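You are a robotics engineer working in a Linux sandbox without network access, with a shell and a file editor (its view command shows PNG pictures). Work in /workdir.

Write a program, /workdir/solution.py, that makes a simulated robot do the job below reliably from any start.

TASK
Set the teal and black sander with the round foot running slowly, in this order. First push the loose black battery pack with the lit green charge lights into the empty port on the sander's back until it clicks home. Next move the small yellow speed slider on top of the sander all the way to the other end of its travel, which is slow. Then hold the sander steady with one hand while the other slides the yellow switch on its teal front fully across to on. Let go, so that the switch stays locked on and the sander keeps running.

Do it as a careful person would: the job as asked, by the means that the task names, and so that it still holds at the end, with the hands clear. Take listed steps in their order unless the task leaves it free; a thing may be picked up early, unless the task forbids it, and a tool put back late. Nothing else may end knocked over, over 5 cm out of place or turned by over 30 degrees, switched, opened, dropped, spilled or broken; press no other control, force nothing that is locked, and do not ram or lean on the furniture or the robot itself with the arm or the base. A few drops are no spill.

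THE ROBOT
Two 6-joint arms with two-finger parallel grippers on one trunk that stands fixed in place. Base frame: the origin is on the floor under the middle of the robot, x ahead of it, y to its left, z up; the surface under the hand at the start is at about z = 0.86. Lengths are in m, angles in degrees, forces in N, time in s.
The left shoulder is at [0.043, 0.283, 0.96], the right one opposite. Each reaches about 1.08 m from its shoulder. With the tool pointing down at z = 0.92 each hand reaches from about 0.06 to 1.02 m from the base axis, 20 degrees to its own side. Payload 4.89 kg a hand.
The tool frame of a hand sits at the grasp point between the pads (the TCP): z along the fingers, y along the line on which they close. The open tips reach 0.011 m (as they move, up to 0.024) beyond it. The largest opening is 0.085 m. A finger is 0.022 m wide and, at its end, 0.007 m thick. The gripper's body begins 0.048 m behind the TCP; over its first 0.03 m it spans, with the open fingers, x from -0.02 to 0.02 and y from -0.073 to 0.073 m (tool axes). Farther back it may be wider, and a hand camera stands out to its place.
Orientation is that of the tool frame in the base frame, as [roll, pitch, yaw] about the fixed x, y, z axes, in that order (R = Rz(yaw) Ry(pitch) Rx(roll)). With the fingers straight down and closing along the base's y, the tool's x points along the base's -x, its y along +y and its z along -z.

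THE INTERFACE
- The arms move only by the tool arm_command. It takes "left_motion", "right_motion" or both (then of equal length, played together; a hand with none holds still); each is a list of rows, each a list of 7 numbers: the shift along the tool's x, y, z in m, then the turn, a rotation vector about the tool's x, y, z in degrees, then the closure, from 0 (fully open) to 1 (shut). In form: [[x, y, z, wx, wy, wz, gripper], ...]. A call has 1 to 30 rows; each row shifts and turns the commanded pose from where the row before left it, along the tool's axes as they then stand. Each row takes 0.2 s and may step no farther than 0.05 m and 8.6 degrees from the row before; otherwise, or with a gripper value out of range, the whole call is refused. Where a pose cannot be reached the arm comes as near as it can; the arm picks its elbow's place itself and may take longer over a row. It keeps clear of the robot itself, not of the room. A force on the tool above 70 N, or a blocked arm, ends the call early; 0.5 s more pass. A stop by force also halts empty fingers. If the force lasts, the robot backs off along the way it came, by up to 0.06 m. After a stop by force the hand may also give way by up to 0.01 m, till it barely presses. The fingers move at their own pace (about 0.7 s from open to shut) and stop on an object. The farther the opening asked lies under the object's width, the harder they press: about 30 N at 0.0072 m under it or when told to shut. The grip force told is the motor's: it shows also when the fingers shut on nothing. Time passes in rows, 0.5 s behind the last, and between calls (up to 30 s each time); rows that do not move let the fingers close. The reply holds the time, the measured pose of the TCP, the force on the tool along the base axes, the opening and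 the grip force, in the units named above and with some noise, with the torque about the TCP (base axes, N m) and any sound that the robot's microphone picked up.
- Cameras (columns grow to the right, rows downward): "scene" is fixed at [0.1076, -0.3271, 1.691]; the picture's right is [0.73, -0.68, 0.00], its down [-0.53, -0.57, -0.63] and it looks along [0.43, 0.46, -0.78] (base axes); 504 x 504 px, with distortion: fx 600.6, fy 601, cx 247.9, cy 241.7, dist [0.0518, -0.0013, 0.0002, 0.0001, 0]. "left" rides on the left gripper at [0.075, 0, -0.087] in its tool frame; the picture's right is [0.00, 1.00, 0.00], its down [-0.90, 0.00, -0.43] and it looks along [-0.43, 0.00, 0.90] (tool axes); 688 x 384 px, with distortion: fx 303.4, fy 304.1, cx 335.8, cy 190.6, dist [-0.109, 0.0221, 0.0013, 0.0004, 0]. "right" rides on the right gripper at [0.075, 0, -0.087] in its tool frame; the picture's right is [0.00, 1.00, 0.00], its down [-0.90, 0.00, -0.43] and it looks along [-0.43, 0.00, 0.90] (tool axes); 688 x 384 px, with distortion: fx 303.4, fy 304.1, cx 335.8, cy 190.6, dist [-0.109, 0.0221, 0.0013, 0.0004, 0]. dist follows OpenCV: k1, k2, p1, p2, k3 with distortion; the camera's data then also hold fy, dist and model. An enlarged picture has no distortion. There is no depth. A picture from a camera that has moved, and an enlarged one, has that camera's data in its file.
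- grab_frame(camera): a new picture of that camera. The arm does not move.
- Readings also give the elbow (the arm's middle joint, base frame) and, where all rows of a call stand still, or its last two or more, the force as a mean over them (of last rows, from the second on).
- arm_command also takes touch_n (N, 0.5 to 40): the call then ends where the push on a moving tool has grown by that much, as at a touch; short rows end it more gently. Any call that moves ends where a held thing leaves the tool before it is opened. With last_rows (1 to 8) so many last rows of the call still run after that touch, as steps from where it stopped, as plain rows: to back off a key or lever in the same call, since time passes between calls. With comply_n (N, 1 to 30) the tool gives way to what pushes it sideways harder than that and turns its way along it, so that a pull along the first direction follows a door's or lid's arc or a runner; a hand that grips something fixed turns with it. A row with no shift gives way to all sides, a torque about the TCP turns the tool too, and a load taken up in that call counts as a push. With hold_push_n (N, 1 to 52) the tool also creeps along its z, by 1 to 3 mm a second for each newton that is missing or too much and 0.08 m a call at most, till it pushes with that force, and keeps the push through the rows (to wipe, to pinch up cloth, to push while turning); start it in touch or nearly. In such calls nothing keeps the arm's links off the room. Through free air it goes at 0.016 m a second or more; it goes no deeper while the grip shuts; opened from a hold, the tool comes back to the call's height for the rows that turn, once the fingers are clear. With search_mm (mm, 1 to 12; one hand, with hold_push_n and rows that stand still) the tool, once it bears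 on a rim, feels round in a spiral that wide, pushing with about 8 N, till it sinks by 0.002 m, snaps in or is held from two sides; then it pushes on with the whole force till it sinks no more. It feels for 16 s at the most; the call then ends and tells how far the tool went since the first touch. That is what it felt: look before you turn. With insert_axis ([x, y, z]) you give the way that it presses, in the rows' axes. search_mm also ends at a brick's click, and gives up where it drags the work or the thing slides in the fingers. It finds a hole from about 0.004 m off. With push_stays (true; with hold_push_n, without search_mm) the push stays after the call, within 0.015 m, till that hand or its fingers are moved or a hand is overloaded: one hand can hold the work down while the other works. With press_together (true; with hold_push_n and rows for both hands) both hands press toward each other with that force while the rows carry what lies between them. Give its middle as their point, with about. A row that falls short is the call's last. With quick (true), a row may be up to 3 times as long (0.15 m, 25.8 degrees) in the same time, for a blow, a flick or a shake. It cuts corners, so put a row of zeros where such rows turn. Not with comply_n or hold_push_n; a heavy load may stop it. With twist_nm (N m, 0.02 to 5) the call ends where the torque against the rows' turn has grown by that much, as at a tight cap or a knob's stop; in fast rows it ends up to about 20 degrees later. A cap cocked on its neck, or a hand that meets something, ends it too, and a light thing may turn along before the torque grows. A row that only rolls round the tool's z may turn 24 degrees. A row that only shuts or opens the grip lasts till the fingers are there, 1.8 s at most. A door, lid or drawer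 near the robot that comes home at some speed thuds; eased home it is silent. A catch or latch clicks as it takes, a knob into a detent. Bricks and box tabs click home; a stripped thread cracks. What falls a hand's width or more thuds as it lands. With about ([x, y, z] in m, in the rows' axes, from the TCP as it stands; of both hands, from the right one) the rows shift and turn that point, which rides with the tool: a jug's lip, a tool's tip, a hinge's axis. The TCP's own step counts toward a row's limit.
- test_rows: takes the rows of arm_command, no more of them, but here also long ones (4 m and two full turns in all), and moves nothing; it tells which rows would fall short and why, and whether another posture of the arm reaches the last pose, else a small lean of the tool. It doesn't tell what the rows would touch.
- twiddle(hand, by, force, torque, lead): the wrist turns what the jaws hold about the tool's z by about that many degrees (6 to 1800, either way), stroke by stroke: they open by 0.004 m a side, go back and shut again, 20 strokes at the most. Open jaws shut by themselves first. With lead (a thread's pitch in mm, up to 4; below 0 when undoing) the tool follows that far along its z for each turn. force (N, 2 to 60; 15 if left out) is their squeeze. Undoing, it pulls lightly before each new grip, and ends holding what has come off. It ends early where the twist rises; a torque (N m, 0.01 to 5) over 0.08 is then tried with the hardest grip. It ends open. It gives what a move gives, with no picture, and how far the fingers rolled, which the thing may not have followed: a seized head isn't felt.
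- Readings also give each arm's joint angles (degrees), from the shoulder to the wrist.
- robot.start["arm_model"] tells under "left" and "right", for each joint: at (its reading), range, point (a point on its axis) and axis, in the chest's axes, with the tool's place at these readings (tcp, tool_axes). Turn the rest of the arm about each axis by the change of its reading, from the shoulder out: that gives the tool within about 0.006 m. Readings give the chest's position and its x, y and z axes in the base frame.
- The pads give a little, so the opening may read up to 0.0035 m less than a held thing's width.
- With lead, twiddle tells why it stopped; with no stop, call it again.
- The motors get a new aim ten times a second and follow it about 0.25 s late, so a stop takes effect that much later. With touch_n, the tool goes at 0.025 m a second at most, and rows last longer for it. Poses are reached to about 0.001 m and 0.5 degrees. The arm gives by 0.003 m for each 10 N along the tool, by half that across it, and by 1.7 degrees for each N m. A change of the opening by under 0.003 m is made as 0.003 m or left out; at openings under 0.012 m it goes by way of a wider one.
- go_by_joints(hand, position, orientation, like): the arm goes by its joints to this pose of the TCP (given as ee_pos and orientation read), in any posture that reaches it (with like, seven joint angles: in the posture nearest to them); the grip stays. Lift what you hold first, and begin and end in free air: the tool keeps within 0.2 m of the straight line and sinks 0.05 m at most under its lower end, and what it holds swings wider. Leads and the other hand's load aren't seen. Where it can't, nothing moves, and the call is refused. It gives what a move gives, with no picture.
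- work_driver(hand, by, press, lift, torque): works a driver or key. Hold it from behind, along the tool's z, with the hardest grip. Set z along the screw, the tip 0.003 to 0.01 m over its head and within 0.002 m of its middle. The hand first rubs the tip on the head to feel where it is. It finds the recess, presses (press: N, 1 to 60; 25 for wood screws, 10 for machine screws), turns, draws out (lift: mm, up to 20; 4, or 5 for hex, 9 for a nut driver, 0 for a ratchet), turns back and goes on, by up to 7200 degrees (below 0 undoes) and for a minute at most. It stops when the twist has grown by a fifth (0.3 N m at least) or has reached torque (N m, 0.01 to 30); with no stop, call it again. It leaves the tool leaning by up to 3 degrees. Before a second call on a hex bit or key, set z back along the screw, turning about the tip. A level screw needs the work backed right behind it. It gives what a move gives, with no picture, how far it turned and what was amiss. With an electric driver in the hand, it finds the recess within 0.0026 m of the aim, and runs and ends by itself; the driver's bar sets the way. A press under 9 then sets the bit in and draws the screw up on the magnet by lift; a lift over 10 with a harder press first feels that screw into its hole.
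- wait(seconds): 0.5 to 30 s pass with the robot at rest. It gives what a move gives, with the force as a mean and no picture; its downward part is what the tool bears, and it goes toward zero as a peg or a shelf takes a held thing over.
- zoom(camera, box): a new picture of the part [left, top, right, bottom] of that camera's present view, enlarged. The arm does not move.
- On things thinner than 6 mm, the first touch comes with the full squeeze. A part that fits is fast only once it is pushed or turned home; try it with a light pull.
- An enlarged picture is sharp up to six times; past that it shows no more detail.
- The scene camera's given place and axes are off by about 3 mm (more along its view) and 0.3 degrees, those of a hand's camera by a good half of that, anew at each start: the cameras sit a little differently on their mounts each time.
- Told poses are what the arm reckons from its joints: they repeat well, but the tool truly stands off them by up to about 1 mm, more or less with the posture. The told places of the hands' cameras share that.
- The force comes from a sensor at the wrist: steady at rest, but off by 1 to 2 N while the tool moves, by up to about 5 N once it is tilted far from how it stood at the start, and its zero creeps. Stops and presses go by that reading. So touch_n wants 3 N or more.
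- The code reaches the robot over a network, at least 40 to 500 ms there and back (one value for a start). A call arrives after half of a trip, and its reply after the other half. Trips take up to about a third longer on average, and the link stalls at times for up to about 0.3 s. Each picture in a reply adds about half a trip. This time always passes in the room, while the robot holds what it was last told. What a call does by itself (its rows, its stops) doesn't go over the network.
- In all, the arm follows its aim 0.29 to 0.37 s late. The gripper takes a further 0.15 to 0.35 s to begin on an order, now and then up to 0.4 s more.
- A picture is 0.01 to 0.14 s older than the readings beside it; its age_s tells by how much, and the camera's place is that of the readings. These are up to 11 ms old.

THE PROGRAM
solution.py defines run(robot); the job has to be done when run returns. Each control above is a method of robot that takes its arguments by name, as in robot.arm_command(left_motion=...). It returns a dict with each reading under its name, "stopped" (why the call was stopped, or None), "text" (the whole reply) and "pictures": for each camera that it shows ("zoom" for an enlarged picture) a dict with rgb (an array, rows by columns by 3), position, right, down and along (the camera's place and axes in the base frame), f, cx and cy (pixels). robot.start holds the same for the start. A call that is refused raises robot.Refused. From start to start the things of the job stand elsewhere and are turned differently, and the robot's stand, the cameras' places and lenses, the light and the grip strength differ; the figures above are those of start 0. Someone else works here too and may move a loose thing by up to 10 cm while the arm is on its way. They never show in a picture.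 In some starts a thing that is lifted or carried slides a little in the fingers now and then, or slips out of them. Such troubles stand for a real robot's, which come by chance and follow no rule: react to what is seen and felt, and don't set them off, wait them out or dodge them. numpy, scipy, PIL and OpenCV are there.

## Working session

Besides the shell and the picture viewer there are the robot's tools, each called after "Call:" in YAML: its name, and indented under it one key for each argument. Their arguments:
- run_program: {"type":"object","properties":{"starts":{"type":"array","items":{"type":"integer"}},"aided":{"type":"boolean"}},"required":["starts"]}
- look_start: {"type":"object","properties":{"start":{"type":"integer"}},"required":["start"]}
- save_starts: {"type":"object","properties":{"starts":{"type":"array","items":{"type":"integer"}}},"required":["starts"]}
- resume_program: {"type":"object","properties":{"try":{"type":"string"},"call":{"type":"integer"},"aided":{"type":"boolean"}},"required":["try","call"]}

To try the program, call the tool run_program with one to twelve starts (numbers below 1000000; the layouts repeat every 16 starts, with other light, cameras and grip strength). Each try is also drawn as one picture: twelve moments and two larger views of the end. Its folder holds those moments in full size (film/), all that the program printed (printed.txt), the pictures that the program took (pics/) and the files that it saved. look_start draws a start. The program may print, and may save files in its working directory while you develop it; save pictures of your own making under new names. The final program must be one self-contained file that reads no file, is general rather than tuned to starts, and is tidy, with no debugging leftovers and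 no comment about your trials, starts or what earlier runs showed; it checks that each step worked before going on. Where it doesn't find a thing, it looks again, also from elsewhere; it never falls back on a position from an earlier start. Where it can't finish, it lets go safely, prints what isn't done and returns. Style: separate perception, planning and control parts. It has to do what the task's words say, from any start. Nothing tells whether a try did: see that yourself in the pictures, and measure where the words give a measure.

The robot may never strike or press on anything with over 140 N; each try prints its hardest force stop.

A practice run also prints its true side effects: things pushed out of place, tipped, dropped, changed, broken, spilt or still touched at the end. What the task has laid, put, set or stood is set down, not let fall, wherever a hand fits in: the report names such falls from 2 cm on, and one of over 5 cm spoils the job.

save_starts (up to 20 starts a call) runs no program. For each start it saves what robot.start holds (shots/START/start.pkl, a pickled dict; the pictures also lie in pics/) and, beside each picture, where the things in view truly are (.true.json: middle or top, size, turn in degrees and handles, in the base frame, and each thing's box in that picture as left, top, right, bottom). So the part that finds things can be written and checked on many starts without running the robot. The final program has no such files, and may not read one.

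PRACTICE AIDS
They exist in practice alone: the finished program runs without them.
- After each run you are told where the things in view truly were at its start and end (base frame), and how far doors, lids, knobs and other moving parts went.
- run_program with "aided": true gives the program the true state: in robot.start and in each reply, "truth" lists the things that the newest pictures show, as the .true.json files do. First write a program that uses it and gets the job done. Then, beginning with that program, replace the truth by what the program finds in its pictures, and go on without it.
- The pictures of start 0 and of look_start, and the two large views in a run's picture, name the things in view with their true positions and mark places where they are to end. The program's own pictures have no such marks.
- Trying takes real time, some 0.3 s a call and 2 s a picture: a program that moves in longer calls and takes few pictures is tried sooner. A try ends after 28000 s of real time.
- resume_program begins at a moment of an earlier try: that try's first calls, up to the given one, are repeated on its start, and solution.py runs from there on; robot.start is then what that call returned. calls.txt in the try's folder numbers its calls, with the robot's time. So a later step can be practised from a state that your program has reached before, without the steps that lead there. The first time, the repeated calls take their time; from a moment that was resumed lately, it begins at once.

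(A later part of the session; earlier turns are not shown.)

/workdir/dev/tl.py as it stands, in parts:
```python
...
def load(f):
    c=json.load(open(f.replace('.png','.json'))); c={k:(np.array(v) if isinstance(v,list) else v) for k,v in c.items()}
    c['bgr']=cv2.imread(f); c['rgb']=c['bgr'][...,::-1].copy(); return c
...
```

Call:
run_program:
  starts: [0,1,4,5,6,7]
  aided: true

```text
start 0: the program ran to its end; ended at 184 s after 80 calls; force stops 0; side effects: none; picture: runs/017_start0/film.png
truly, at the start (base frame, m): sander middle [0.583, -0.009, 0.929], turned -85.0 degrees; sander speed slider middle [0.573, -0.017, 1.002], slid to 0.014 (shut 0.0, open 0.014); sander switch middle [0.507, -0.008, 0.947], slid to 0.0 (shut 0.0, open 0.014); new sanding disc middle [0.55, -0.19, 0.861], turned 90.0 degrees; varnished door middle [0.625, 0.335, 0.869], turned 90.0 degrees; new sanding disc middle [0.7, -0.19, 0.861], turned 90.0 degrees; used sanding disc middle [0.55, -0.012, 0.861], turned 95.0 degrees; heat gun switch middle [0.85, 0.02, 1.044], slid to 0.0 (shut 0.0, open 0.024); battery pack middle [0.35, 0.0, 0.882], turned 90.0 degrees; heat gun middle [0.825, 0.008, 0.949], turned -65.0 degrees
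truly, at the end (base frame, m): sander middle [0.584, -0.008, 0.929], turned -85.0 degrees; sander speed slider middle [0.573, -0.002, 1.002], slid to 0.0 (shut 0.0, open 0.014); sander switch middle [0.51, -0.022, 0.947], slid to 0.014 (shut 0.0, open 0.014); battery pack middle [0.636, -0.004, 0.934], turned 95.0 degrees; new sanding disc middle [0.55, -0.19, 0.861], turned 90.0 degrees; used sanding disc middle [0.551, -0.011, 0.861], turned 95.0 degrees; varnished door middle [0.625, 0.335, 0.869], turned 90.0 degrees; new sanding disc middle [0.7, -0.19, 0.861], turned 90.0 degrees; heat gun middle [0.825, 0.008, 0.949], turned -65.0 degrees
truly, parts that move: sander speed slider slides from 0 (shut) to 14 (open) mm: 14 at the start, -0 to 14 on the way, 0 at the end; sander switch slides from 0 (shut) to 14 (open) mm: 0 at the start, 0 to 14 on the way, 14 at the end; heat gun switch slides from 0 (shut) to 24 (open) mm: 0 at the start, 0 to 0 on the way, 0 at the end
6  150.8 switch_on/slide_knob/move                        l [0.4741, -0.0106, 0.9643] [-179.7, 60.1, -174.0] F[0.4, 0.8, 2.1] o0.0316  
 67  153.2 switch_on/slide_knob/move                        l [0.4901, -0.0083, 0.9553] [-179.7, 60.1, -174.0] F[0.8, 0.8, 2.4] o0.0316  
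 68  156.7 switch_on/slide_knob/feel                        l [0.4926, -0.0287, 0.9552] [-179.9, 60.1, -173.6] F[-2.2, 0.2, 1.3] o0.0316 heard: click stopped in row 12 (left hand): the force on the tool changed by as much as was asked; the 
 69  159.4 switch_on/slide_knob/move                        l [0.4714, -0.0255, 0.9671] [179.4, 59.7, -174.7] F[0.7, 1.1, 1.6] o0.0316  
 70  161.3 check_knob/read_knob/move                        l [0.4535, -0.0199, 0.9774] [-179.9, 60.1, -174.1] F[0.8, 1.3, 1.8] o0.0316  
 71  PICTURE left read_knob/look_at_sander/view  TRUE  disc [0.551, -0.011, 0.861] 95.0 t180 sander [0.584, -0.008, 0.929] -85.0 t0 pack [0.636, -0.004, 0.934] 95.0 t0 slider 0.0 switch 0.014
        follow S [0.5536, -0.0096, 0.8592] yaw 6.47 tilt [-0.0, 0.0] k [8.9, -5.9] (False, True) sup 0.72
 72  164.2 switch_on/withdraw/set_opening                   r [0.5624, -0.0103, 0.9899] [180.0, 0.2, -175.2] F[-0.5, -0.2, 0.5] o0.085  
 73  167.0 switch_on/withdraw/move                          r [0.5623, -0.0103, 1.08] [180.0, 0.2, -175.2] F[-0.1, -0.0, 0.2] o0.085  
 74  168.7 check_knob/read_knob/move                        l [0.4529, -0.0206, 0.9773] [-179.9, 60.1, -173.6] F[0.7, 1.4, 1.8] o0.0316  
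 75  PICTURE left read_knob/look_at_sander/view  TRUE  disc [0.551, -0.011, 0.861] 95.0 t180 sander [0.584, -0.008, 0.929] -85.0 t0 pack [0.636, -0.004, 0.934] 95.0 t0 slider 0.0 switch 0.014
        follow S [0.5539, -0.0096, 0.8592] yaw 6.55 tilt [-0.0, 0.0] k [8.9, -5.9] (False, True) sup 0.73
 76  172.2 let_go/withdraw/move                             l [0.3837, -0.0287, 1.0172] [-179.9, 60.1, -173.6] F[0.7, 1.3, 1.9] o0.0316  
 77  176.9 let_go/move                                      l [0.4493, 0.3199, 1.1698] [180.0, 0.1, -179.8] F[-0.5, 0.4, 0.6] o0.0316  
 78  179.2 let_go/set_opening                               l [0.4493, 0.3199, 1.1698] [179.9, 0.1, -179.8] F[-0.0, -0.1, 0.8] o0.085  
 79  181.9 let_go/move                                      r [0.5002, -0.1201, 1.1695] [-179.8, 0.0, 180.0] F[-0.3, 0.0, 0.1] o0.085  
 80  183.6 let_go/set_opening                               r [0.5002, -0.12, 1.1695] [-179.8, 0.0, 180.0] F[0.1, 0.4, -0.1] o0.085  
The sander runs slowly.

start 1: the program ran to its end; ended at 195 s after 99 calls; force stops 0; side effects: none; picture: runs/017_start1/film.png
truly, at the start (base frame, m): sander middle [0.634, 0.039, 0.929], turned -110.0 degrees; sander speed slider middle [0.621, 0.037, 1.002], slid to 0.014 (shut 0.0, open 0.014); sander switch middle [0.566, 0.072, 0.947], slid to 0.0 (shut 0.0, open 0.014); new sanding disc middle [0.6, -0.14, 0.861], turned 90.0 degrees; new sanding disc middle [0.75, -0.14, 0.861], turned 90.0 degrees; varnished door middle [0.675, 0.385, 0.869], turned 90.0 degrees; battery pack middle [0.4, 0.05, 0.882], turned 90.0 degrees; used sanding disc middle [0.603, 0.051, 0.861], turned 70.0 degrees
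truly, at the end (base frame, m): sander middle [0.635, 0.04, 0.929], turned -110.0 degrees; sander speed slider middle [0.628, 0.05, 1.002], slid to 0.0 (shut 0.0, open 0.014); sander switch middle [0.562, 0.059, 0.947], slid to 0.014 (shut 0.0, open 0.014); new sanding disc middle [0.6, -0.14, 0.861], turned 90.0 degrees; battery pack middle [0.684, 0.021, 0.934], turned 70.0 degrees; used sanding disc middle [0.604, 0.051, 0.861], turned 70.0 degrees; varnished door middle [0.675, 0.385, 0.869], turned 90.0 degrees; new sanding disc middle [0.75, -0.14, 0.861], turned 90.0 degrees
truly, parts that move: sander speed slider slides from 0 (shut) to 14 (open) mm: 14 at the start, -0 to 14 on the way, 0 at the end; sander switch slides from 0 (shut) to 14 (open) mm: 0 at the start, 0 to 14 on the way, 14 at the end; heat gun switch slides from 0 (shut) to 24 (open) mm: 0 at the start, 0 to 0 on the way, 0 at the end
] o0.0325  
 85  166.0 switch_on/slide_knob/move                        l [0.5346, 0.0859, 0.9638] [179.9, 60.1, 159.0] F[1.8, 1.1, 0.2] o0.0325  
 86  168.3 switch_on/slide_knob/move                        l [0.551, 0.08, 0.9535] [179.9, 60.1, 159.0] F[1.9, 1.4, 0.1] o0.0325  
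 87  171.9 switch_on/slide_knob/feel                        l [0.5416, 0.0591, 0.9541] [179.8, 60.1, 158.5] F[0.0, 1.9, 0.6] o0.0325 heard: click stopped in row 14 (left hand): the force on the tool changed by as much as was asked; the 
 88  174.4 switch_on/slide_knob/move                        l [0.528, 0.0748, 0.9659] [-179.7, 59.6, 159.3] F[1.6, 0.8, 0.1] o0.0325  
 89  176.0 check_knob/read_knob/move                        l [0.5107, 0.0876, 0.9764] [179.6, 60.3, 158.8] F[2.1, 1.8, 0.5] o0.0325  
 90  PICTURE left read_knob/look_at_sander/view  TRUE  disc [0.604, 0.051, 0.861] 70.0 t180 sander [0.635, 0.04, 0.929] -110.0 t0 pack [0.684, 0.022, 0.934] 70.0 t0 slider 0.0 switch 0.014
        follow S [0.6062, 0.0514, 0.8581] yaw -20.44 tilt [-0.0, -0.0] k [9.7, -7.0] (False, True) sup 0.74
 91  178.2 switch_on/withdraw/set_opening                   r [0.6153, 0.0471, 0.9899] [180.0, -0.3, 159.5] F[-0.3, -0.3, 0.8] o0.0851  
 92  180.8 switch_on/withdraw/move                          r [0.6152, 0.047, 1.0803] [180.0, -0.3, 159.5] F[-0.6, -0.4, -0.0] o0.0851  
 93  182.2 check_knob/read_knob/move                        l [0.5118, 0.0868, 0.9765] [-179.7, 59.6, 159.3] F[1.8, 1.3, 0.5] o0.0325  
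 94  PICTURE left read_knob/look_at_sander/view  TRUE  disc [0.604, 0.051, 0.861] 70.0 t180 sander [0.635, 0.04, 0.929] -110.0 t0 pack [0.684, 0.021, 0.934] 70.0 t0 slider 0.0 switch 0.014
        follow S [0.607, 0.0511, 0.858] yaw -19.17 tilt [-0.0, -0.0] k [9.0, -6.1] (False, True) sup 0.80
 95  184.8 let_go/withdraw/move                             l [0.4475, 0.1108, 1.016] [-179.7, 59.6, 159.3] F[1.9, 1.4, 0.1] o0.0325  
 96  188.4 let_go/move                                      l [0.4469, 0.3201, 1.1705] [-179.9, 0.5, -179.6] F[0.3, -0.1, -0.2] o0.0325  
 97  190.8 let_go/set_opening                               l [0.4472, 0.3197, 1.1704] [-180.0, 0.5, -179.6] F[1.0, -0.9, -0.4] o0.0851  
 98  193.7 let_go/move                                      r [0.5004, -0.1197, 1.1709] [-179.9, 0.0, 179.9] F[-0.6, -0.4, -0.2] o0.0851  
 99  195.1 let_go/set_opening                               r [0.5005, -0.1196, 1.1709] [-179.9, 0.0, 179.9] F[-0.2, 0.1, -0.1] o0.0851  
The sander runs slowly.

start 4: the program ran to its end; ended at 164 s after 81 calls; force stops 0; side effects: none; picture: runs/017_start4/film.png
truly, at the start (base frame, m): sander middle [0.695, -0.009, 0.929], turned -106.0 degrees; sander speed slider middle [0.682, -0.013, 1.002], slid to 0.014 (shut 0.0, open 0.014); sander switch middle [0.624, 0.018, 0.947], slid to 0.0 (shut 0.0, open 0.014); new sanding disc middle [0.65, -0.19, 0.861], turned 90.0 degrees; battery pack middle [0.45, 0.0, 0.882], turned 90.0 degrees; varnished door middle [0.725, 0.335, 0.869], turned 90.0 degrees; used sanding disc middle [0.663, 0.0, 0.861], turned 74.0 degrees; new sanding disc middle [0.8, -0.19, 0.861], turned 90.0 degrees
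truly, at the end (base frame, m): sander middle [0.696, -0.008, 0.929], turned -105.0 degrees; sander speed slider middle [0.687, 0.001, 1.002], slid to 0.0 (shut 0.0, open 0.014); sander switch middle [0.621, 0.005, 0.947], slid to 0.014 (shut 0.0, open 0.014); new sanding disc middle [0.65, -0.19, 0.861], turned 90.0 degrees; battery pack middle [0.746, -0.022, 0.934], turned 76.0 degrees; used sanding disc middle [0.664, 0.0, 0.861], turned 75.0 degrees; varnished door middle [0.725, 0.335, 0.869], turned 90.0 degrees; new sanding disc middle [0.8, -0.19, 0.861], turned 90.0 degrees
truly, parts that move: sander speed slider slides from 0 (shut) to 14 (open) mm: 14 at the start, -0 to 14 on the way, 0 at the end; sander switch slides from 0 (shut) to 14 (open) mm: 0 at the start, 0 to 14 on the way, 14 at the end; heat gun switch slides from 0 (shut) to 24 (open) mm: 0 at the start, 0 to 0 on the way, 0 at the end
3 (left hand): the force on the tool changed by as much as was asked; the 
 68  139.9 switch_on/slide_knob/move                        l [0.5854, 0.0148, 0.9672] [-179.4, 59.9, 166.0] F[-1.1, 0.1, -0.2] o0.0324  
 69  141.6 check_knob/read_knob/move                        l [0.5686, 0.0267, 0.9773] [180.0, 59.9, 165.0] F[-1.4, -0.1, -0.4] o0.0324  
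 70  PICTURE left read_knob/look_at_sander/view  TRUE  disc [0.664, 0.0, 0.861] 75.0 t180 sander [0.696, -0.008, 0.929] -105.0 t0 pack [0.746, -0.022, 0.934] 75.0 t0 slider 0.0 switch 0.014
        follow S [0.6671, -0.0001, 0.8588] yaw -16.86 tilt [0.0, 0.0] k [6.5, 7.4] (False, False) sup 0.61
 71  143.7 check_knob/read_knob/move                        l [0.5502, 0.0354, 0.9893] [180.0, 59.9, 163.1] F[-1.9, 0.0, -0.4] o0.0324  
 72  PICTURE left read_knob/look_at_sander/view  TRUE  disc [0.664, 0.0, 0.861] 75.0 t180 sander [0.696, -0.008, 0.929] -105.0 t0 pack [0.746, -0.022, 0.934] 75.0 t0 slider -0.0 switch 0.014
        follow S [0.6683, -0.001, 0.858] yaw -15.44 tilt [0.0, 0.0] k [7.1, -7.3] (False, True) sup 0.71
 73  146.1 switch_on/withdraw/set_opening                   r [0.6759, -0.0028, 0.9905] [-179.7, -0.2, 164.9] F[0.4, -0.4, 1.3] o0.0852  
 74  148.6 switch_on/withdraw/move                          r [0.6758, -0.0028, 1.0796] [-179.7, -0.2, 164.9] F[0.9, -0.5, -0.0] o0.0852  
 75  150.3 check_knob/read_knob/move                        l [0.571, 0.0262, 0.9771] [179.9, 60.3, 164.4] F[-1.2, -0.3, -0.2] o0.0324  
 76  PICTURE left read_knob/look_at_sander/view  TRUE  disc [0.664, 0.0, 0.861] 75.0 t180 sander [0.696, -0.008, 0.929] -105.0 t0 pack [0.746, -0.022, 0.934] 76.0 t0 slider 0.0 switch 0.014
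        follow S [0.6673, -0.0002, 0.8587] yaw -15.28 tilt [0.0, 0.0] k [8.6, -7.3] (False, True) sup 0.77
 77  153.3 let_go/withdraw/move                             l [0.5043, 0.0443, 1.0162] [179.9, 60.3, 164.4] F[-1.1, 0.2, -0.7] o0.0324  
 78  157.2 let_go/move                                      l [0.4494, 0.319, 1.1706] [-179.7, -0.1, -179.8] F[-0.6, 1.0, 0.9] o0.0324  
 79  159.3 let_go/set_opening                               l [0.4496, 0.319, 1.1707] [-179.8, 0.0, -179.8] F[-0.2, 0.2, 0.6] o0.0852  
 80  162.4 let_go/move                                      r [0.4998, -0.1193, 1.1699] [179.9, 0.0, 179.8] F[0.4, -0.8, -0.3] o0.0852  
 81  163.9 let_go/set_opening                               r [0.4999, -0.1192, 1.1699] [179.9, 0.0, 179.8] F[0.9, -0.4, -0.2] o0.0852  
The sander runs slowly.

start 5: the program ran to its end; ended at 163 s after 79 calls; force stops 0; side effects: none; picture: runs/017_start5/film.png
truly, at the start (base frame, m): sander middle [0.639, 0.067, 0.929], turned -70.0 degrees; sander speed slider middle [0.631, 0.056, 1.002], slid to 0.014 (shut 0.0, open 0.014); sander switch middle [0.566, 0.047, 0.947], slid to 0.0 (shut 0.0, open 0.014); new sanding disc middle [0.6, -0.14, 0.861], turned 90.0 degrees; battery pack middle [0.4, 0.05, 0.882], turned 90.0 degrees; used sanding disc middle [0.608, 0.055, 0.861], turned 110.0 degrees; varnished door middle [0.675, 0.385, 0.869], turned 90.0 degrees; new sanding disc middle [0.75, -0.14, 0.861], turned 90.0 degrees; heat gun middle [0.875, 0.058, 0.949], turned -65.0 degrees
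truly, at the end (base frame, m): sander middle [0.64, 0.067, 0.929], turned -69.0 degrees; sander speed slider middle [0.627, 0.07, 1.002], slid to 0.0 (shut 0.0, open 0.014); sander switch middle [0.571, 0.034, 0.947], slid to 0.014 (shut 0.0, open 0.014); new sanding disc middle [0.6, -0.14, 0.861], turned 90.0 degrees; battery pack middle [0.688, 0.085, 0.934], turned 111.0 degrees; used sanding disc middle [0.609, 0.055, 0.861], turned 111.0 degrees; varnished door middle [0.675, 0.385, 0.869], turned 90.0 degrees; new sanding disc middle [0.75, -0.14, 0.861], turned 90.0 degrees
truly, parts that move: sander speed slider slides from 0 (shut) to 14 (open) mm: 14 at the start, -0 to 14 on the way, 0 at the end; sander switch slides from 0 (shut) to 14 (open) mm: 0 at the start, 0 to 14 on the way, 14 at the end; heat gun switch slides from 0 (shut) to 24 (open) mm: 0 at the start, 0 to 0 on the way, 0 at the end
tch_on/slide_knob/move                        l [0.5345, 0.0343, 0.9643] [-180.0, 60.0, -159.3] F[1.1, -0.4, -0.7] o0.0316  
 66  136.1 switch_on/slide_knob/move                        l [0.55, 0.0411, 0.9541] [-180.0, 60.0, -159.3] F[1.7, -0.0, -1.2] o0.0316  
 67  138.8 switch_on/slide_knob/feel                        l [0.5555, 0.0271, 0.9539] [-180.0, 60.0, -159.3] F[0.9, -0.3, -1.2] o0.0316 heard: click stopped in row 10 (left hand): the force on the tool changed by as much as was asked; the 
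 68  141.2 switch_on/slide_knob/move                        l [0.5356, 0.021, 0.9673] [-180.0, 60.0, -159.3] F[1.5, 0.1, -1.2] o0.0316  
 69  142.8 check_knob/read_knob/move                        l [0.5161, 0.021, 0.9769] [-180.0, 60.0, -159.3] F[1.8, -0.0, -1.4] o0.0316  
 70  PICTURE left read_knob/look_at_sander/view  TRUE  disc [0.609, 0.055, 0.861] 111.0 t180 sander [0.64, 0.067, 0.929] -69.0 t0 pack [0.688, 0.085, 0.934] 111.0 t0 slider -0.0 switch 0.014
        follow S [0.611, 0.0566, 0.8587] yaw 20.86 tilt [-0.0, 0.0] k [6.7, -7.1] (False, True) sup 0.72
 71  145.2 switch_on/withdraw/set_opening                   r [0.6196, 0.0593, 0.9903] [-180.0, 0.1, -159.4] F[0.2, -0.6, 0.1] o0.0853  
 72  147.6 switch_on/withdraw/move                          r [0.6195, 0.0595, 1.0803] [-180.0, 0.1, -159.4] F[0.1, -0.1, -0.2] o0.0853  
 73  149.0 check_knob/read_knob/move                        l [0.5161, 0.0209, 0.9769] [-180.0, 60.0, -159.3] F[2.1, 0.0, -1.4] o0.0316  
 74  PICTURE left read_knob/look_at_sander/view  TRUE  disc [0.609, 0.055, 0.861] 111.0 t180 sander [0.64, 0.067, 0.929] -69.0 t0 pack [0.688, 0.085, 0.934] 111.0 t0 slider 0.0 switch 0.014
        follow S [0.611, 0.0566, 0.8586] yaw 21.35 tilt [-0.0, 0.0] k [6.7, -6.9] (False, True) sup 0.73
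 75  151.7 let_go/withdraw/move                             l [0.4519, -0.0036, 1.0169] [-180.0, 60.1, -159.3] F[1.5, -0.2, -1.3] o0.0316  
 76  156.0 let_go/move                                      l [0.4489, 0.3194, 1.1697] [-179.8, 0.2, -179.8] F[-0.6, 0.5, 0.3] o0.0316  
 77  158.4 let_go/set_opening                               l [0.4489, 0.3193, 1.1697] [-179.8, 0.2, -179.8] F[-0.2, -0.0, 0.1] o0.0847  
 78  161.4 let_go/move                                      r [0.5002, -0.1204, 1.1699] [-179.8, 0.0, -179.9] F[-0.2, -0.4, -0.2] o0.0853  
 79  162.9 let_go/set_opening                               r [0.5003, -0.1202, 1.1699] [-179.8, 0.0, -179.9] F[0.1, -0.2, -0.2] o0.0853  
The sander runs slowly.

start 6: the program ran to its end; ended at 163 s after 59 calls; force stops 0; side effects: none; picture: runs/017_start6/film.png
truly, at the start (base frame, m): sander middle [0.631, 0.001, 0.929], turned -59.0 degrees; sander speed slider middle [0.626, -0.011, 1.002], slid to 0.014 (shut 0.0, open 0.014); sander switch middle [0.563, -0.032, 0.947], slid to 0.0 (shut 0.0, open 0.014); new sanding disc middle [0.6, -0.19, 0.861], turned 90.0 degrees; battery pack middle [0.4, 0.0, 0.882], turned 90.0 degrees; used sanding disc middle [0.603, -0.016, 0.861], turned 121.0 degrees; new sanding disc middle [0.75, -0.19, 0.861], turned 90.0 degrees
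truly, at the end (base frame, m): sander middle [0.631, 0.001, 0.929], turned -59.0 degrees; sander speed slider middle [0.626, -0.011, 1.002], slid to 0.014 (shut 0.0, open 0.014); sander switch middle [0.563, -0.032, 0.947], slid to 0.0 (shut 0.0, open 0.014); new sanding disc middle [0.6, -0.19, 0.861], turned 90.0 degrees; used sanding disc middle [0.603, -0.016, 0.861], turned 121.0 degrees; battery pack middle [0.724, -0.1, 0.883], turned 121.0 degrees; varnished door middle [0.675, 0.335, 0.869], turned 90.0 degrees; new sanding disc middle [0.75, -0.19, 0.861], turned 90.0 degrees
truly, parts that move: sander speed slider slides from 0 (shut) to 14 (open) mm: 14 at the start, 14 to 14 on the way, 14 at the end; sander switch slides from 0 (shut) to 14 (open) mm: 0 at the start, 0 to 0 on the way, 0 at the end
7259, -0.0991, 0.8821] yaw 30.79 tilt [0.0, -0.0] k [0.0, 0.0] (False, False) sup 0.73
 46  132.0 seat_battery/pick_battery/move                   r [0.7256, -0.0992, 0.8929] [179.9, 0.0, -148.9] F[0.7, 1.1, 0.5] o0.0851  
 47  134.3 seat_battery/pick_battery/set_opening            r [0.7255, -0.0992, 0.8933] [179.9, 0.1, -149.1] F[0.2, 0.6, 1.2] o0.0625  
 48  PICTURE right look_at_held/battery_view/view  TRUE  disc [0.603, -0.016, 0.861] 121.0 t180 sander [0.631, 0.001, 0.929] -59.0 t0 pack [0.726, -0.099, 0.883] 121.0 t1 slider 0.014 switch 0.0
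        follow_held B [0.7251, -0.0984, 0.8824] yaw 30.86 tilt [-0.1, -0.0] k [0.0, 0.0] (False, False) sup 0.73
 49  137.4 seat_battery/carry_to_staging/move               r [0.7259, -0.0994, 0.9109] [179.9, 0.0, -149.1] F[0.5, -0.1, -4.2] o0.0625  
 50  PICTURE left carry_to_staging/look_at_sander/view  TRUE  disc [0.603, -0.016, 0.861] 121.0 t180 sander [0.631, 0.001, 0.929] -59.0 t0 pack [0.726, -0.099, 0.901] 121.0 t1 slider 0.014 switch 0.0
        follow S [0.6048, -0.0177, 0.8559] yaw 31.10 tilt [-0.0, -0.0] k [-6.0, 6.8] (False, True) sup 0.83
 51  139.8 seat_battery/carry_to_staging/move               r [0.7261, -0.1015, 0.9108] [179.9, 0.0, -149.1] F[-0.4, 0.2, -4.0] o0.0625  
 52  143.9 hold_from_front/line_up/move                     l [0.4905, -0.0644, 1.0621] [179.6, 33.4, -150.6] F[-0.2, -0.4, 0.4] o0.0851  
While pushing the battery home: the left hand fell short of its goal
 53  145.4 let_go/put_battery_down/feel                     r [0.7254, -0.102, 0.9077] [179.9, 0.0, -149.1] F[-0.4, 0.2, -2.5] o0.0625  
 54  147.5 let_go/withdraw/set_opening                      r [0.7256, -0.1019, 0.908] [179.9, 0.0, -149.1] F[-0.1, 0.4, 0.2] o0.0851  
 55  151.5 let_go/withdraw/move                             r [0.7254, -0.1019, 1.0793] [179.9, 0.0, -149.1] F[-0.1, 0.3, 0.2] o0.0851  
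 56  156.1 let_go/move                                      l [0.4508, 0.3193, 1.1708] [179.9, -0.1, 179.8] F[-0.1, 0.3, 0.1] o0.0851  
 57  157.9 let_go/set_opening                               l [0.4508, 0.3192, 1.1708] [179.9, -0.1, 179.9] F[0.3, 0.0, 0.1] o0.0851  
 58  161.3 let_go/move                                      r [0.5002, -0.1206, 1.1692] [179.9, 0.1, -179.7] F[0.1, 0.5, -0.2] o0.0851  
 59  163.1 let_go/set_opening                               r [0.5002, -0.1205, 1.1694] [179.9, 0.1, -179.7] F[0.9, 0.7, -0.5] o0.0851  
Not done: pushing the battery home; setting the speed slider; switching the sander on

start 7: the program ran to its end; ended at 146 s after 80 calls; force stops 0; side effects: none; picture: runs/017_start7/film.png
truly, at the start (base frame, m): sander middle [0.588, -0.065, 0.929], turned -112.0 degrees; sander speed slider middle [0.575, -0.068, 1.002], slid to 0.014 (shut 0.0, open 0.014); sander switch middle [0.52, -0.031, 0.947], slid to 0.0 (shut 0.0, open 0.014); new sanding disc middle [0.55, -0.24, 0.861], turned 90.0 degrees; varnished door middle [0.625, 0.285, 0.869], turned 90.0 degrees; new sanding disc middle [0.7, -0.24, 0.861], turned 90.0 degrees; battery pack middle [0.35, -0.05, 0.882], turned 90.0 degrees; used sanding disc middle [0.557, -0.053, 0.861], turned 68.0 degrees
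truly, at the end (base frame, m): sander middle [0.589, -0.066, 0.929], turned -112.0 degrees; sander speed slider middle [0.582, -0.055, 1.002], slid to 0.0 (shut 0.0, open 0.014); sander switch middle [0.516, -0.044, 0.947], slid to 0.014 (shut 0.0, open 0.014); battery pack middle [0.637, -0.085, 0.934], turned 68.0 degrees; used sanding disc middle [0.558, -0.053, 0.861], turned 68.0 degrees; new sanding disc middle [0.55, -0.24, 0.861], turned 90.0 degrees; varnished door middle [0.625, 0.285, 0.869], turned 90.0 degrees; heat gun switch middle [0.85, -0.03, 1.044], slid to 0.0 (shut 0.0, open 0.024); new sanding disc middle [0.7, -0.24, 0.861], turned 90.0 degrees; heat gun middle [0.825, -0.042, 0.949], turned -65.0 degrees
truly, parts that move: sander speed slider slides from 0 (shut) to 14 (open) mm: 14 at the start, -0 to 14 on the way, 0 at the end; sander switch slides from 0 (shut) to 14 (open) mm: 0 at the start, 0 to 14 on the way, 14 at the end; heat gun switch slides from 0 (shut) to 24 (open) mm: 0 at the start, 0 to 0 on the way, 0 at the end
6  118.4 switch_on/slide_knob/move                        l [0.4895, -0.0177, 0.9648] [179.6, 60.3, 155.4] F[2.4, 0.5, -1.9] o0.0317  
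 67  120.5 switch_on/slide_knob/move                        l [0.5052, -0.0245, 0.9546] [-179.4, 60.1, 156.2] F[2.3, 0.3, -1.3] o0.0317  
 68  123.9 switch_on/slide_knob/feel                        l [0.4952, -0.0444, 0.9551] [179.3, 59.7, 155.4] F[0.7, 1.2, -2.7] o0.0317 heard: click stopped in row 14 (left hand): the force on the tool changed by as much as was asked; the 
 69  126.4 switch_on/slide_knob/move                        l [0.4812, -0.0266, 0.9671] [-179.5, 60.0, 156.5] F[2.8, 0.4, -1.8] o0.0317  
 70  127.9 check_knob/read_knob/move                        l [0.467, -0.0134, 0.9782] [179.6, 60.2, 155.6] F[2.1, 1.0, -2.3] o0.0317  
 71  PICTURE left read_knob/look_at_sander/view  TRUE  disc [0.558, -0.053, 0.861] 68.0 t180 sander [0.589, -0.066, 0.929] -112.0 t0 pack [0.637, -0.085, 0.934] 68.0 t0 slider 0.0 switch 0.014
        follow S [0.5604, -0.0548, 0.8593] yaw -22.55 tilt [-0.0, -0.0] k [8.8, -7.7] (False, True) sup 0.78
 72  129.8 switch_on/withdraw/set_opening                   r [0.569, -0.0585, 0.9899] [178.9, -0.3, 157.8] F[0.2, -0.1, 0.5] o0.0851  
 73  132.3 switch_on/withdraw/move                          r [0.5687, -0.0595, 1.0803] [178.9, -0.3, 157.8] F[0.1, 0.2, -0.0] o0.0851  
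 74  133.6 check_knob/read_knob/move                        l [0.467, -0.0155, 0.9773] [-179.6, 60.1, 157.7] F[3.0, 1.0, -1.9] o0.0317  
 75  PICTURE left read_knob/look_at_sander/view  TRUE  disc [0.558, -0.053, 0.861] 68.0 t180 sander [0.589, -0.066, 0.929] -112.0 t0 pack [0.637, -0.085, 0.934] 68.0 t0 slider 0.0 switch 0.014
        follow S [0.5602, -0.0547, 0.8594] yaw -21.15 tilt [-0.0, -0.0] k [7.9, -6.7] (False, True) sup 0.79
 76  136.1 let_go/withdraw/move                             l [0.4033, 0.0112, 1.0179] [-179.8, 59.8, 157.5] F[2.4, 0.5, -1.5] o0.0317  
 77  140.0 let_go/move                                      l [0.4504, 0.32, 1.1696] [180.0, 0.0, 179.7] F[-0.5, 0.2, 0.2] o0.0317  
 78  142.1 let_go/set_opening                               l [0.4504, 0.3199, 1.1696] [179.9, 0.1, 179.7] F[-0.2, -0.7, -0.2] o0.0851  
 79  144.2 let_go/move                                      r [0.5, -0.1202, 1.1699] [-179.8, 0.2, 179.7] F[-0.2, -0.1, 0.2] o0.0851  
 80  145.5 let_go/set_opening                               r [0.5, -0.1201, 1.1699] [-179.8, 0.2, 179.7] F[0.4, 0.4, -0.0] o0.0851  
The sander runs slowly.
```

```bash
cd /workdir; grep -n "While" runs/017_*/printed.txt | cut -c1-220; sed -n 1,40p runs/017_start6/printed.txt | cut -c1-190; python3 - <<'E'
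import pickle
L=pickle.load(open('runs/017_start6/log.pkl','rb'))
for i in (17,52,53):
    print(i,L[i][0],len(list(L[i][1].values())[0]),L[i][2]['text'][:1500]); print()
E
```

```text
runs/017_start1/printed.txt:42:While pushing the battery home: the battery is not in the hand
runs/017_start6/printed.txt:24:While pushing the battery home: the left hand fell short of its goal
runs/017_start6/printed.txt:48:While pushing the battery home: the left hand fell short of its goal
runs/017_start6/printed.txt:72:While pushing the battery home: the left hand fell short of its goal
  1    2.9 let_go/move                                      l [0.4501, 0.3207, 1.1699] [-180.0, -0.1, -179.9] F[0.4, -0.2, -0.2] o0.0851  
  2    4.6 let_go/set_opening                               l [0.4501, 0.3206, 1.1699] [-180.0, -0.1, -179.9] F[0.3, -0.8, -0.1] o0.0851  
  3    7.3 let_go/move                                      r [0.4996, -0.1194, 1.1699] [180.0, 0.0, -180.0] F[0.7, 0.7, 0.3] o0.0851  
  4    9.0 let_go/set_opening                               r [0.4996, -0.1196, 1.1699] [180.0, 0.0, -180.0] F[0.5, -0.1, 0.8] o0.0851  
  5   11.1 survey/move                                      r [0.5407, -0.0497, 1.1699] [180.0, 0.0, -180.0] F[0.2, 0.7, 0.4] o0.0851  
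  6  PICTURE right survey/view  TRUE  disc [0.603, -0.016, 0.861] 121.0 t180 sander [0.631, 0.001, 0.929] -59.0 t0 pack [0.4, 0.0, 0.882] 90.0 t0 slider 0.014 switch 0.0
        fingertips_seen B [0.5412, -0.0507, 1.169] yaw -180.00 tilt [-0.0, -0.0] k [0.0, 0.0] (False, False) sup 0.88
        find_sander S [0.6041, -0.0161, 0.8588] yaw 30.46 tilt [-0.0, -0.0] k [-6.8, 6.4] (True, True) sup 0.87
        find_battery B [0.4011, 0.0001, 0.8817] yaw -0.75 tilt [0.0, 0.0] k [0.0, 0.0] (False, False) sup 0.83
  7   17.2 seat_battery/pick_battery/move                   r [0.4009, 0.0002, 0.9522] [-180.0, 0.1, 179.5] F[-0.1, 1.1, -0.2] o0.0851  
  8  PICTURE right pick_battery/battery_view/view  TRUE  disc [0.603, -0.016, 0.861] 121.0 t180 sander [0.631, 0.001, 0.929] -59.0 t0 pack [0.4, 0.0, 0.882] 90.0 t0 slider 0.014 switch 0.0
        follow B [0.4001, 0.0001, 0.8815] yaw -0.13 tilt [0.0, -0.0] k [0.0, 0.0] (False, False) sup 0.73
  9   21.9 seat_battery/pick_battery/move                   r [0.3994, -0.0007, 0.8921] [-180.0, 0.1, 179.5] F[-0.1, 0.8, 0.4] o0.0851  
 10   24.8 seat_battery/pick_battery/set_opening            r [0.3994, -0.0005, 0.8924] [-180.0, 0.1, 179.5] F[-0.1, 0.3, 0.4] o0.0622  
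 11  PICTURE right look_at_held/battery_view/view  TRUE  disc [0.603, -0.016, 0.861] 121.0 t180 sander [0.631, 0.001, 0.929] -59.0 t0 pack [0.4, 0.0, 0.882] 90.0 t0 slider 0.014 switch 0.0
        follow_held B [0.3995, 0.0, 0.8815] yaw -0.24 tilt [-0.0, 0.0] k [0.0, 0.0] (False, False) sup 0.75
 12   27.9 seat_battery/carry_to_staging/move               r [0.3999, -0.0005, 0.9103] [-180.0, 0.1, 179.5] F[0.4, 0.4, -3.6] o0.0622  
 13  PICTURE left carry_to_staging/look_at_sander/view  TRUE  disc [0.603, -0.016, 0.861] 121.0 t180 sander [0.631, 0.001, 0.929] -59.0 t0 pack [0.4, 0.0, 0.9] 90.0 t0 slider 0.014 switch 0.
        fingertips_seen B [0.4466, 0.3197, 1.1737] yaw -179.90 tilt [0.1, 0.0] k [0.0, 0.0] (False, False) sup 0.86
        follow S [0.6047, -0.0178, 0.8557] yaw 30.79 tilt [-0.0, -0.0] k [-5.0, 6.8] (False, True) sup 0.84
 14   40.8 seat_battery/carry_to_staging/move               r [0.5697, -0.187, 0.9094] [-180.0, -0.1, -149.1] F[-0.4, -0.1, -3.0] o0.0622  
 15   49.9 seat_battery/carry_to_staging/move               r [0.7252, -0.1025, 0.909] [-180.0, -0.1, -149.1] F[-0.1, 0.1, -2.8] o0.0622  
 16   54.0 hold_from_front/line_up/move                     l [0.49, -0.064, 1.0614] [179.4, 33.1, -151.1] F[-0.2, -0.9, -0.4] o0.0851  
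While pushing the battery home: the left hand fell short of its goal
 17   55.5 let_go/put_battery_down/feel                     r [0.7254, -0.1019, 0.9053] [-180.0, -0.1, -149.1] F[0.9, 0.1, -3.4] o0.0622  
 18   57.8 let_go/withdraw/set_opening                      r [0.7256, -0.1018, 0.9058] [-180.0, -0.1, -149.1] F[0.2, 0.5, -0.4] o0.0851  
 19   61.7 let_go/withdraw/move                             r [0.7256, -0.1018, 1.0798] [-180.0, -0.1, -149.1] F[0.3, 0.4, 0.0] o0.0851  
 20   66.4 let_go/move                                      l [0.45, 0.3202, 1.1708] [-179.8, 0.2, 179.9] F[-0.0, 0.2, 0.1] o0.0851  
 21   68.0 let_go/set_opening                               l [0.4501, 0.3201, 1.1708] [-179.8, 0.2, 179.9] F[0.2, -0.3, 0.1] o0.0851  
 22   71.3 let_go/move                                      r [0.5004, -0.1201, 1.17] [179.9, -0.2, -180.0] F[-0.5, 0.6, 0.1] o0.0851  
 23   73.1 let_go/set_opening                               r [0.5005, -0.1201, 1.17] [179.9, -0.2, -180.0] F[-0.5, 1.0, 0.6] o0.0851  
 24   75.2 survey/move                                      r [0.5409, -0.0496, 1.1701] [179.9, -0.2, -179.9] F[0.2, 0.2, 0.4] o0.0851  
 25  PICTURE right survey/view  TRUE  disc [0.603, -0.016, 0.861] 121.0 t180 sander [0.631, 0.001, 0.929] -59.0 t0 pack [0.723, -0.1, 0.883] 121.0 t2 slider 0.014 switch 0.0
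        find_sander S [0.604, -0.0162, 0.8585] yaw 30.46 tilt [-0.0, -0.0] k [-6.8, 6.3] (True, True) sup 0.88
        find_battery B [0.7238, -0.1014, 0.8825] yaw 31.54 tilt [0.0, -0.0] k [0.0, 0.0] (False, False) sup 0.89
 26   81.8 seat_battery/pick_battery/move                   r [0.7242, -0.1025, 0.9543] [-179.5, 0.2, -148.6] F[0.2, 0.5, 0.3] o0.0851  
 27  PICTURE right pick_battery/battery_view/view  TRUE  disc [0.603, -0.016, 0.861] 121.0 t180 sander [0.631, 0.001, 0.929] -59.0 t0 pack [0.723, -0.1, 0.883] 121.0 t2 slider 0.014 switch 0
        follow B [0.7232, -0.0998, 0.8818] yaw 31.40 tilt [0.0, -0.0] k [0.0, 0.0] (False, False) sup 0.75
 28   86.8 seat_battery/pick_battery/move                   r [0.7226, -0.1002, 0.8932] [-180.0, 0.1, -148.6] F[1.0, 1.2, 0.6] o0.0851  
 29   89.7 seat_battery/pick_battery/set_opening            r [0.7222, -0.1003, 0.8934] [180.0, -0.1, -148.6] F[-0.1, 1.0, 1.3] o0.0625  
17 arm_command 9 t: 55.5
left_ee_pos: [0.4899, -0.0637, 1.0617]
left_orientation: [179.5, 33.1, -151.2]
left_contact_force: [0.1, -0.6, 0.2]
left_torque: [0.05, 0.05, 0.0]
left_opening: 0.0851
left_grasp_force: 0.1
left_joint angles: [47.9, 19.7, 0.0, 86.5, 114.1, 122.2, 74.6]
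left_elbow: [0.1511, 0.309, 1.3601]
right_ee_pos: [0.7254, -0.1019, 0.9053]
right_orientation: [-180.0, -0.1, -149.1]
right_contact_force: [0.9, 0.1, -3.4]
right_torque: [0.0, 0.14, 0.0]
right_opening: 0.0622
right_grasp_force: 36.1
right_joint angles: [15.1, 38.1, 0.0, 73.9, 111.9, 90.0, -15.8]
right_elbow: [0.3109, -0.345, 1.2939]
right hand out of reach, approached as far as the arm can: row 2 (row 2: the arm would meet the other arm; short by 0.004 m and 0.0 degrees)
right joints allow a turn about the tool's z of: [190.0, -160.0]
chest position: [0.0, 0.0, 0.96]
chest axes: [[1.0, 0.0, -0.0001], [0.0, 1.0, 0.0], [0.0001, 0.0, 1.0]]

52 arm_command 17 t: 143.9
left_ee_pos: [0.4905, -0.0644, 1.0621]
left_orientation: [179.6, 33.4, -150.6]
left_contact_force: [-0.2, -0.4, 0.4]
left_torque: [0.02, 0.05, 0.0]
left_opening: 0.0851
left_grasp_force: 0.1
left_joint angles: [48.1, 19.9, 0.0, 86.2, 113.9, 122.6, 75.3]
left_elbow: [0.1521, 0.3071, 1.3601]
left hand out of reach, approached as far as the arm can: row 15 (row 15: the arm would meet the other arm; short by 0.021 m and 2.0 degrees)
right_ee_pos: [0.726, -0.1016, 0.9108]
right_orientation: [179.9, 0.0, -149.1]
right_contact_force: [-0.7, 0.8, -3.5]
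right_torque: [-0.11, -0.11, -0.02]
right_opening: 0.0625
right_grasp_force: 36.3
right_joint angles: [15.1, 37.9, 0.0, 73.5, 111.3, 89.9, -15.8]
right_elbow: [0.3101, -0.346, 1.296]
left joints allow a turn about the tool's z of: [250.0, -100.0]
chest position: [0.0, -0.0001, 0.96]
chest axes: [[1.0, -0.0001, -0.0001], [0.0001, 1.0, 0.0], [0.0001, 0.0, 1.0]]

53 arm_command 10 t: 145.4
left_ee_pos: [0.4906, -0.0645, 1.062]
left_orientation: [179.7, 33.4, -150.6]
left_contact_force: [-0.4, -0.5, 0.3]
left_torque: [0.02, 0.03, 0.0]
left_opening: 0.0851
left_grasp_force: 0.1
left_joint angles: [48.0, 19.9, 0.0, 86.2, 114.0, 122.6, 75.2]
left_elbow: [0.1519, 0.308, 1.36]
right_ee_pos: [0.7254, -0.102, 0.9077]
right_orientation: [179.9, 0.0, -149.1]
right_contact_force: [-0.4, 0.2, -2.5]
right_torque: [-0.03, -0.06, 0.0]
right_opening: 0.0625
right_grasp_force: 35.8
right_joint angles: [15.0, 37.9, 0.0, 73.9, 111.8, 89.9, -15.8]
right_elbow: [0.31, -0.3451, 1.2951]
right hand out of reach, approached as far as the arm can: row 2 (row 2: the arm would meet the other arm; short by 0.004 m and 0.0 degrees)
right joints allow a turn about the tool's z of: [190.0, -160.0]
chest position: [0.0, 0.0, 0.96]
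chest axes: [[1.0, 0.0, -0.0001], [0.0, 1.0, 0.0], [0.0001, 0.0, 1.0]]
```

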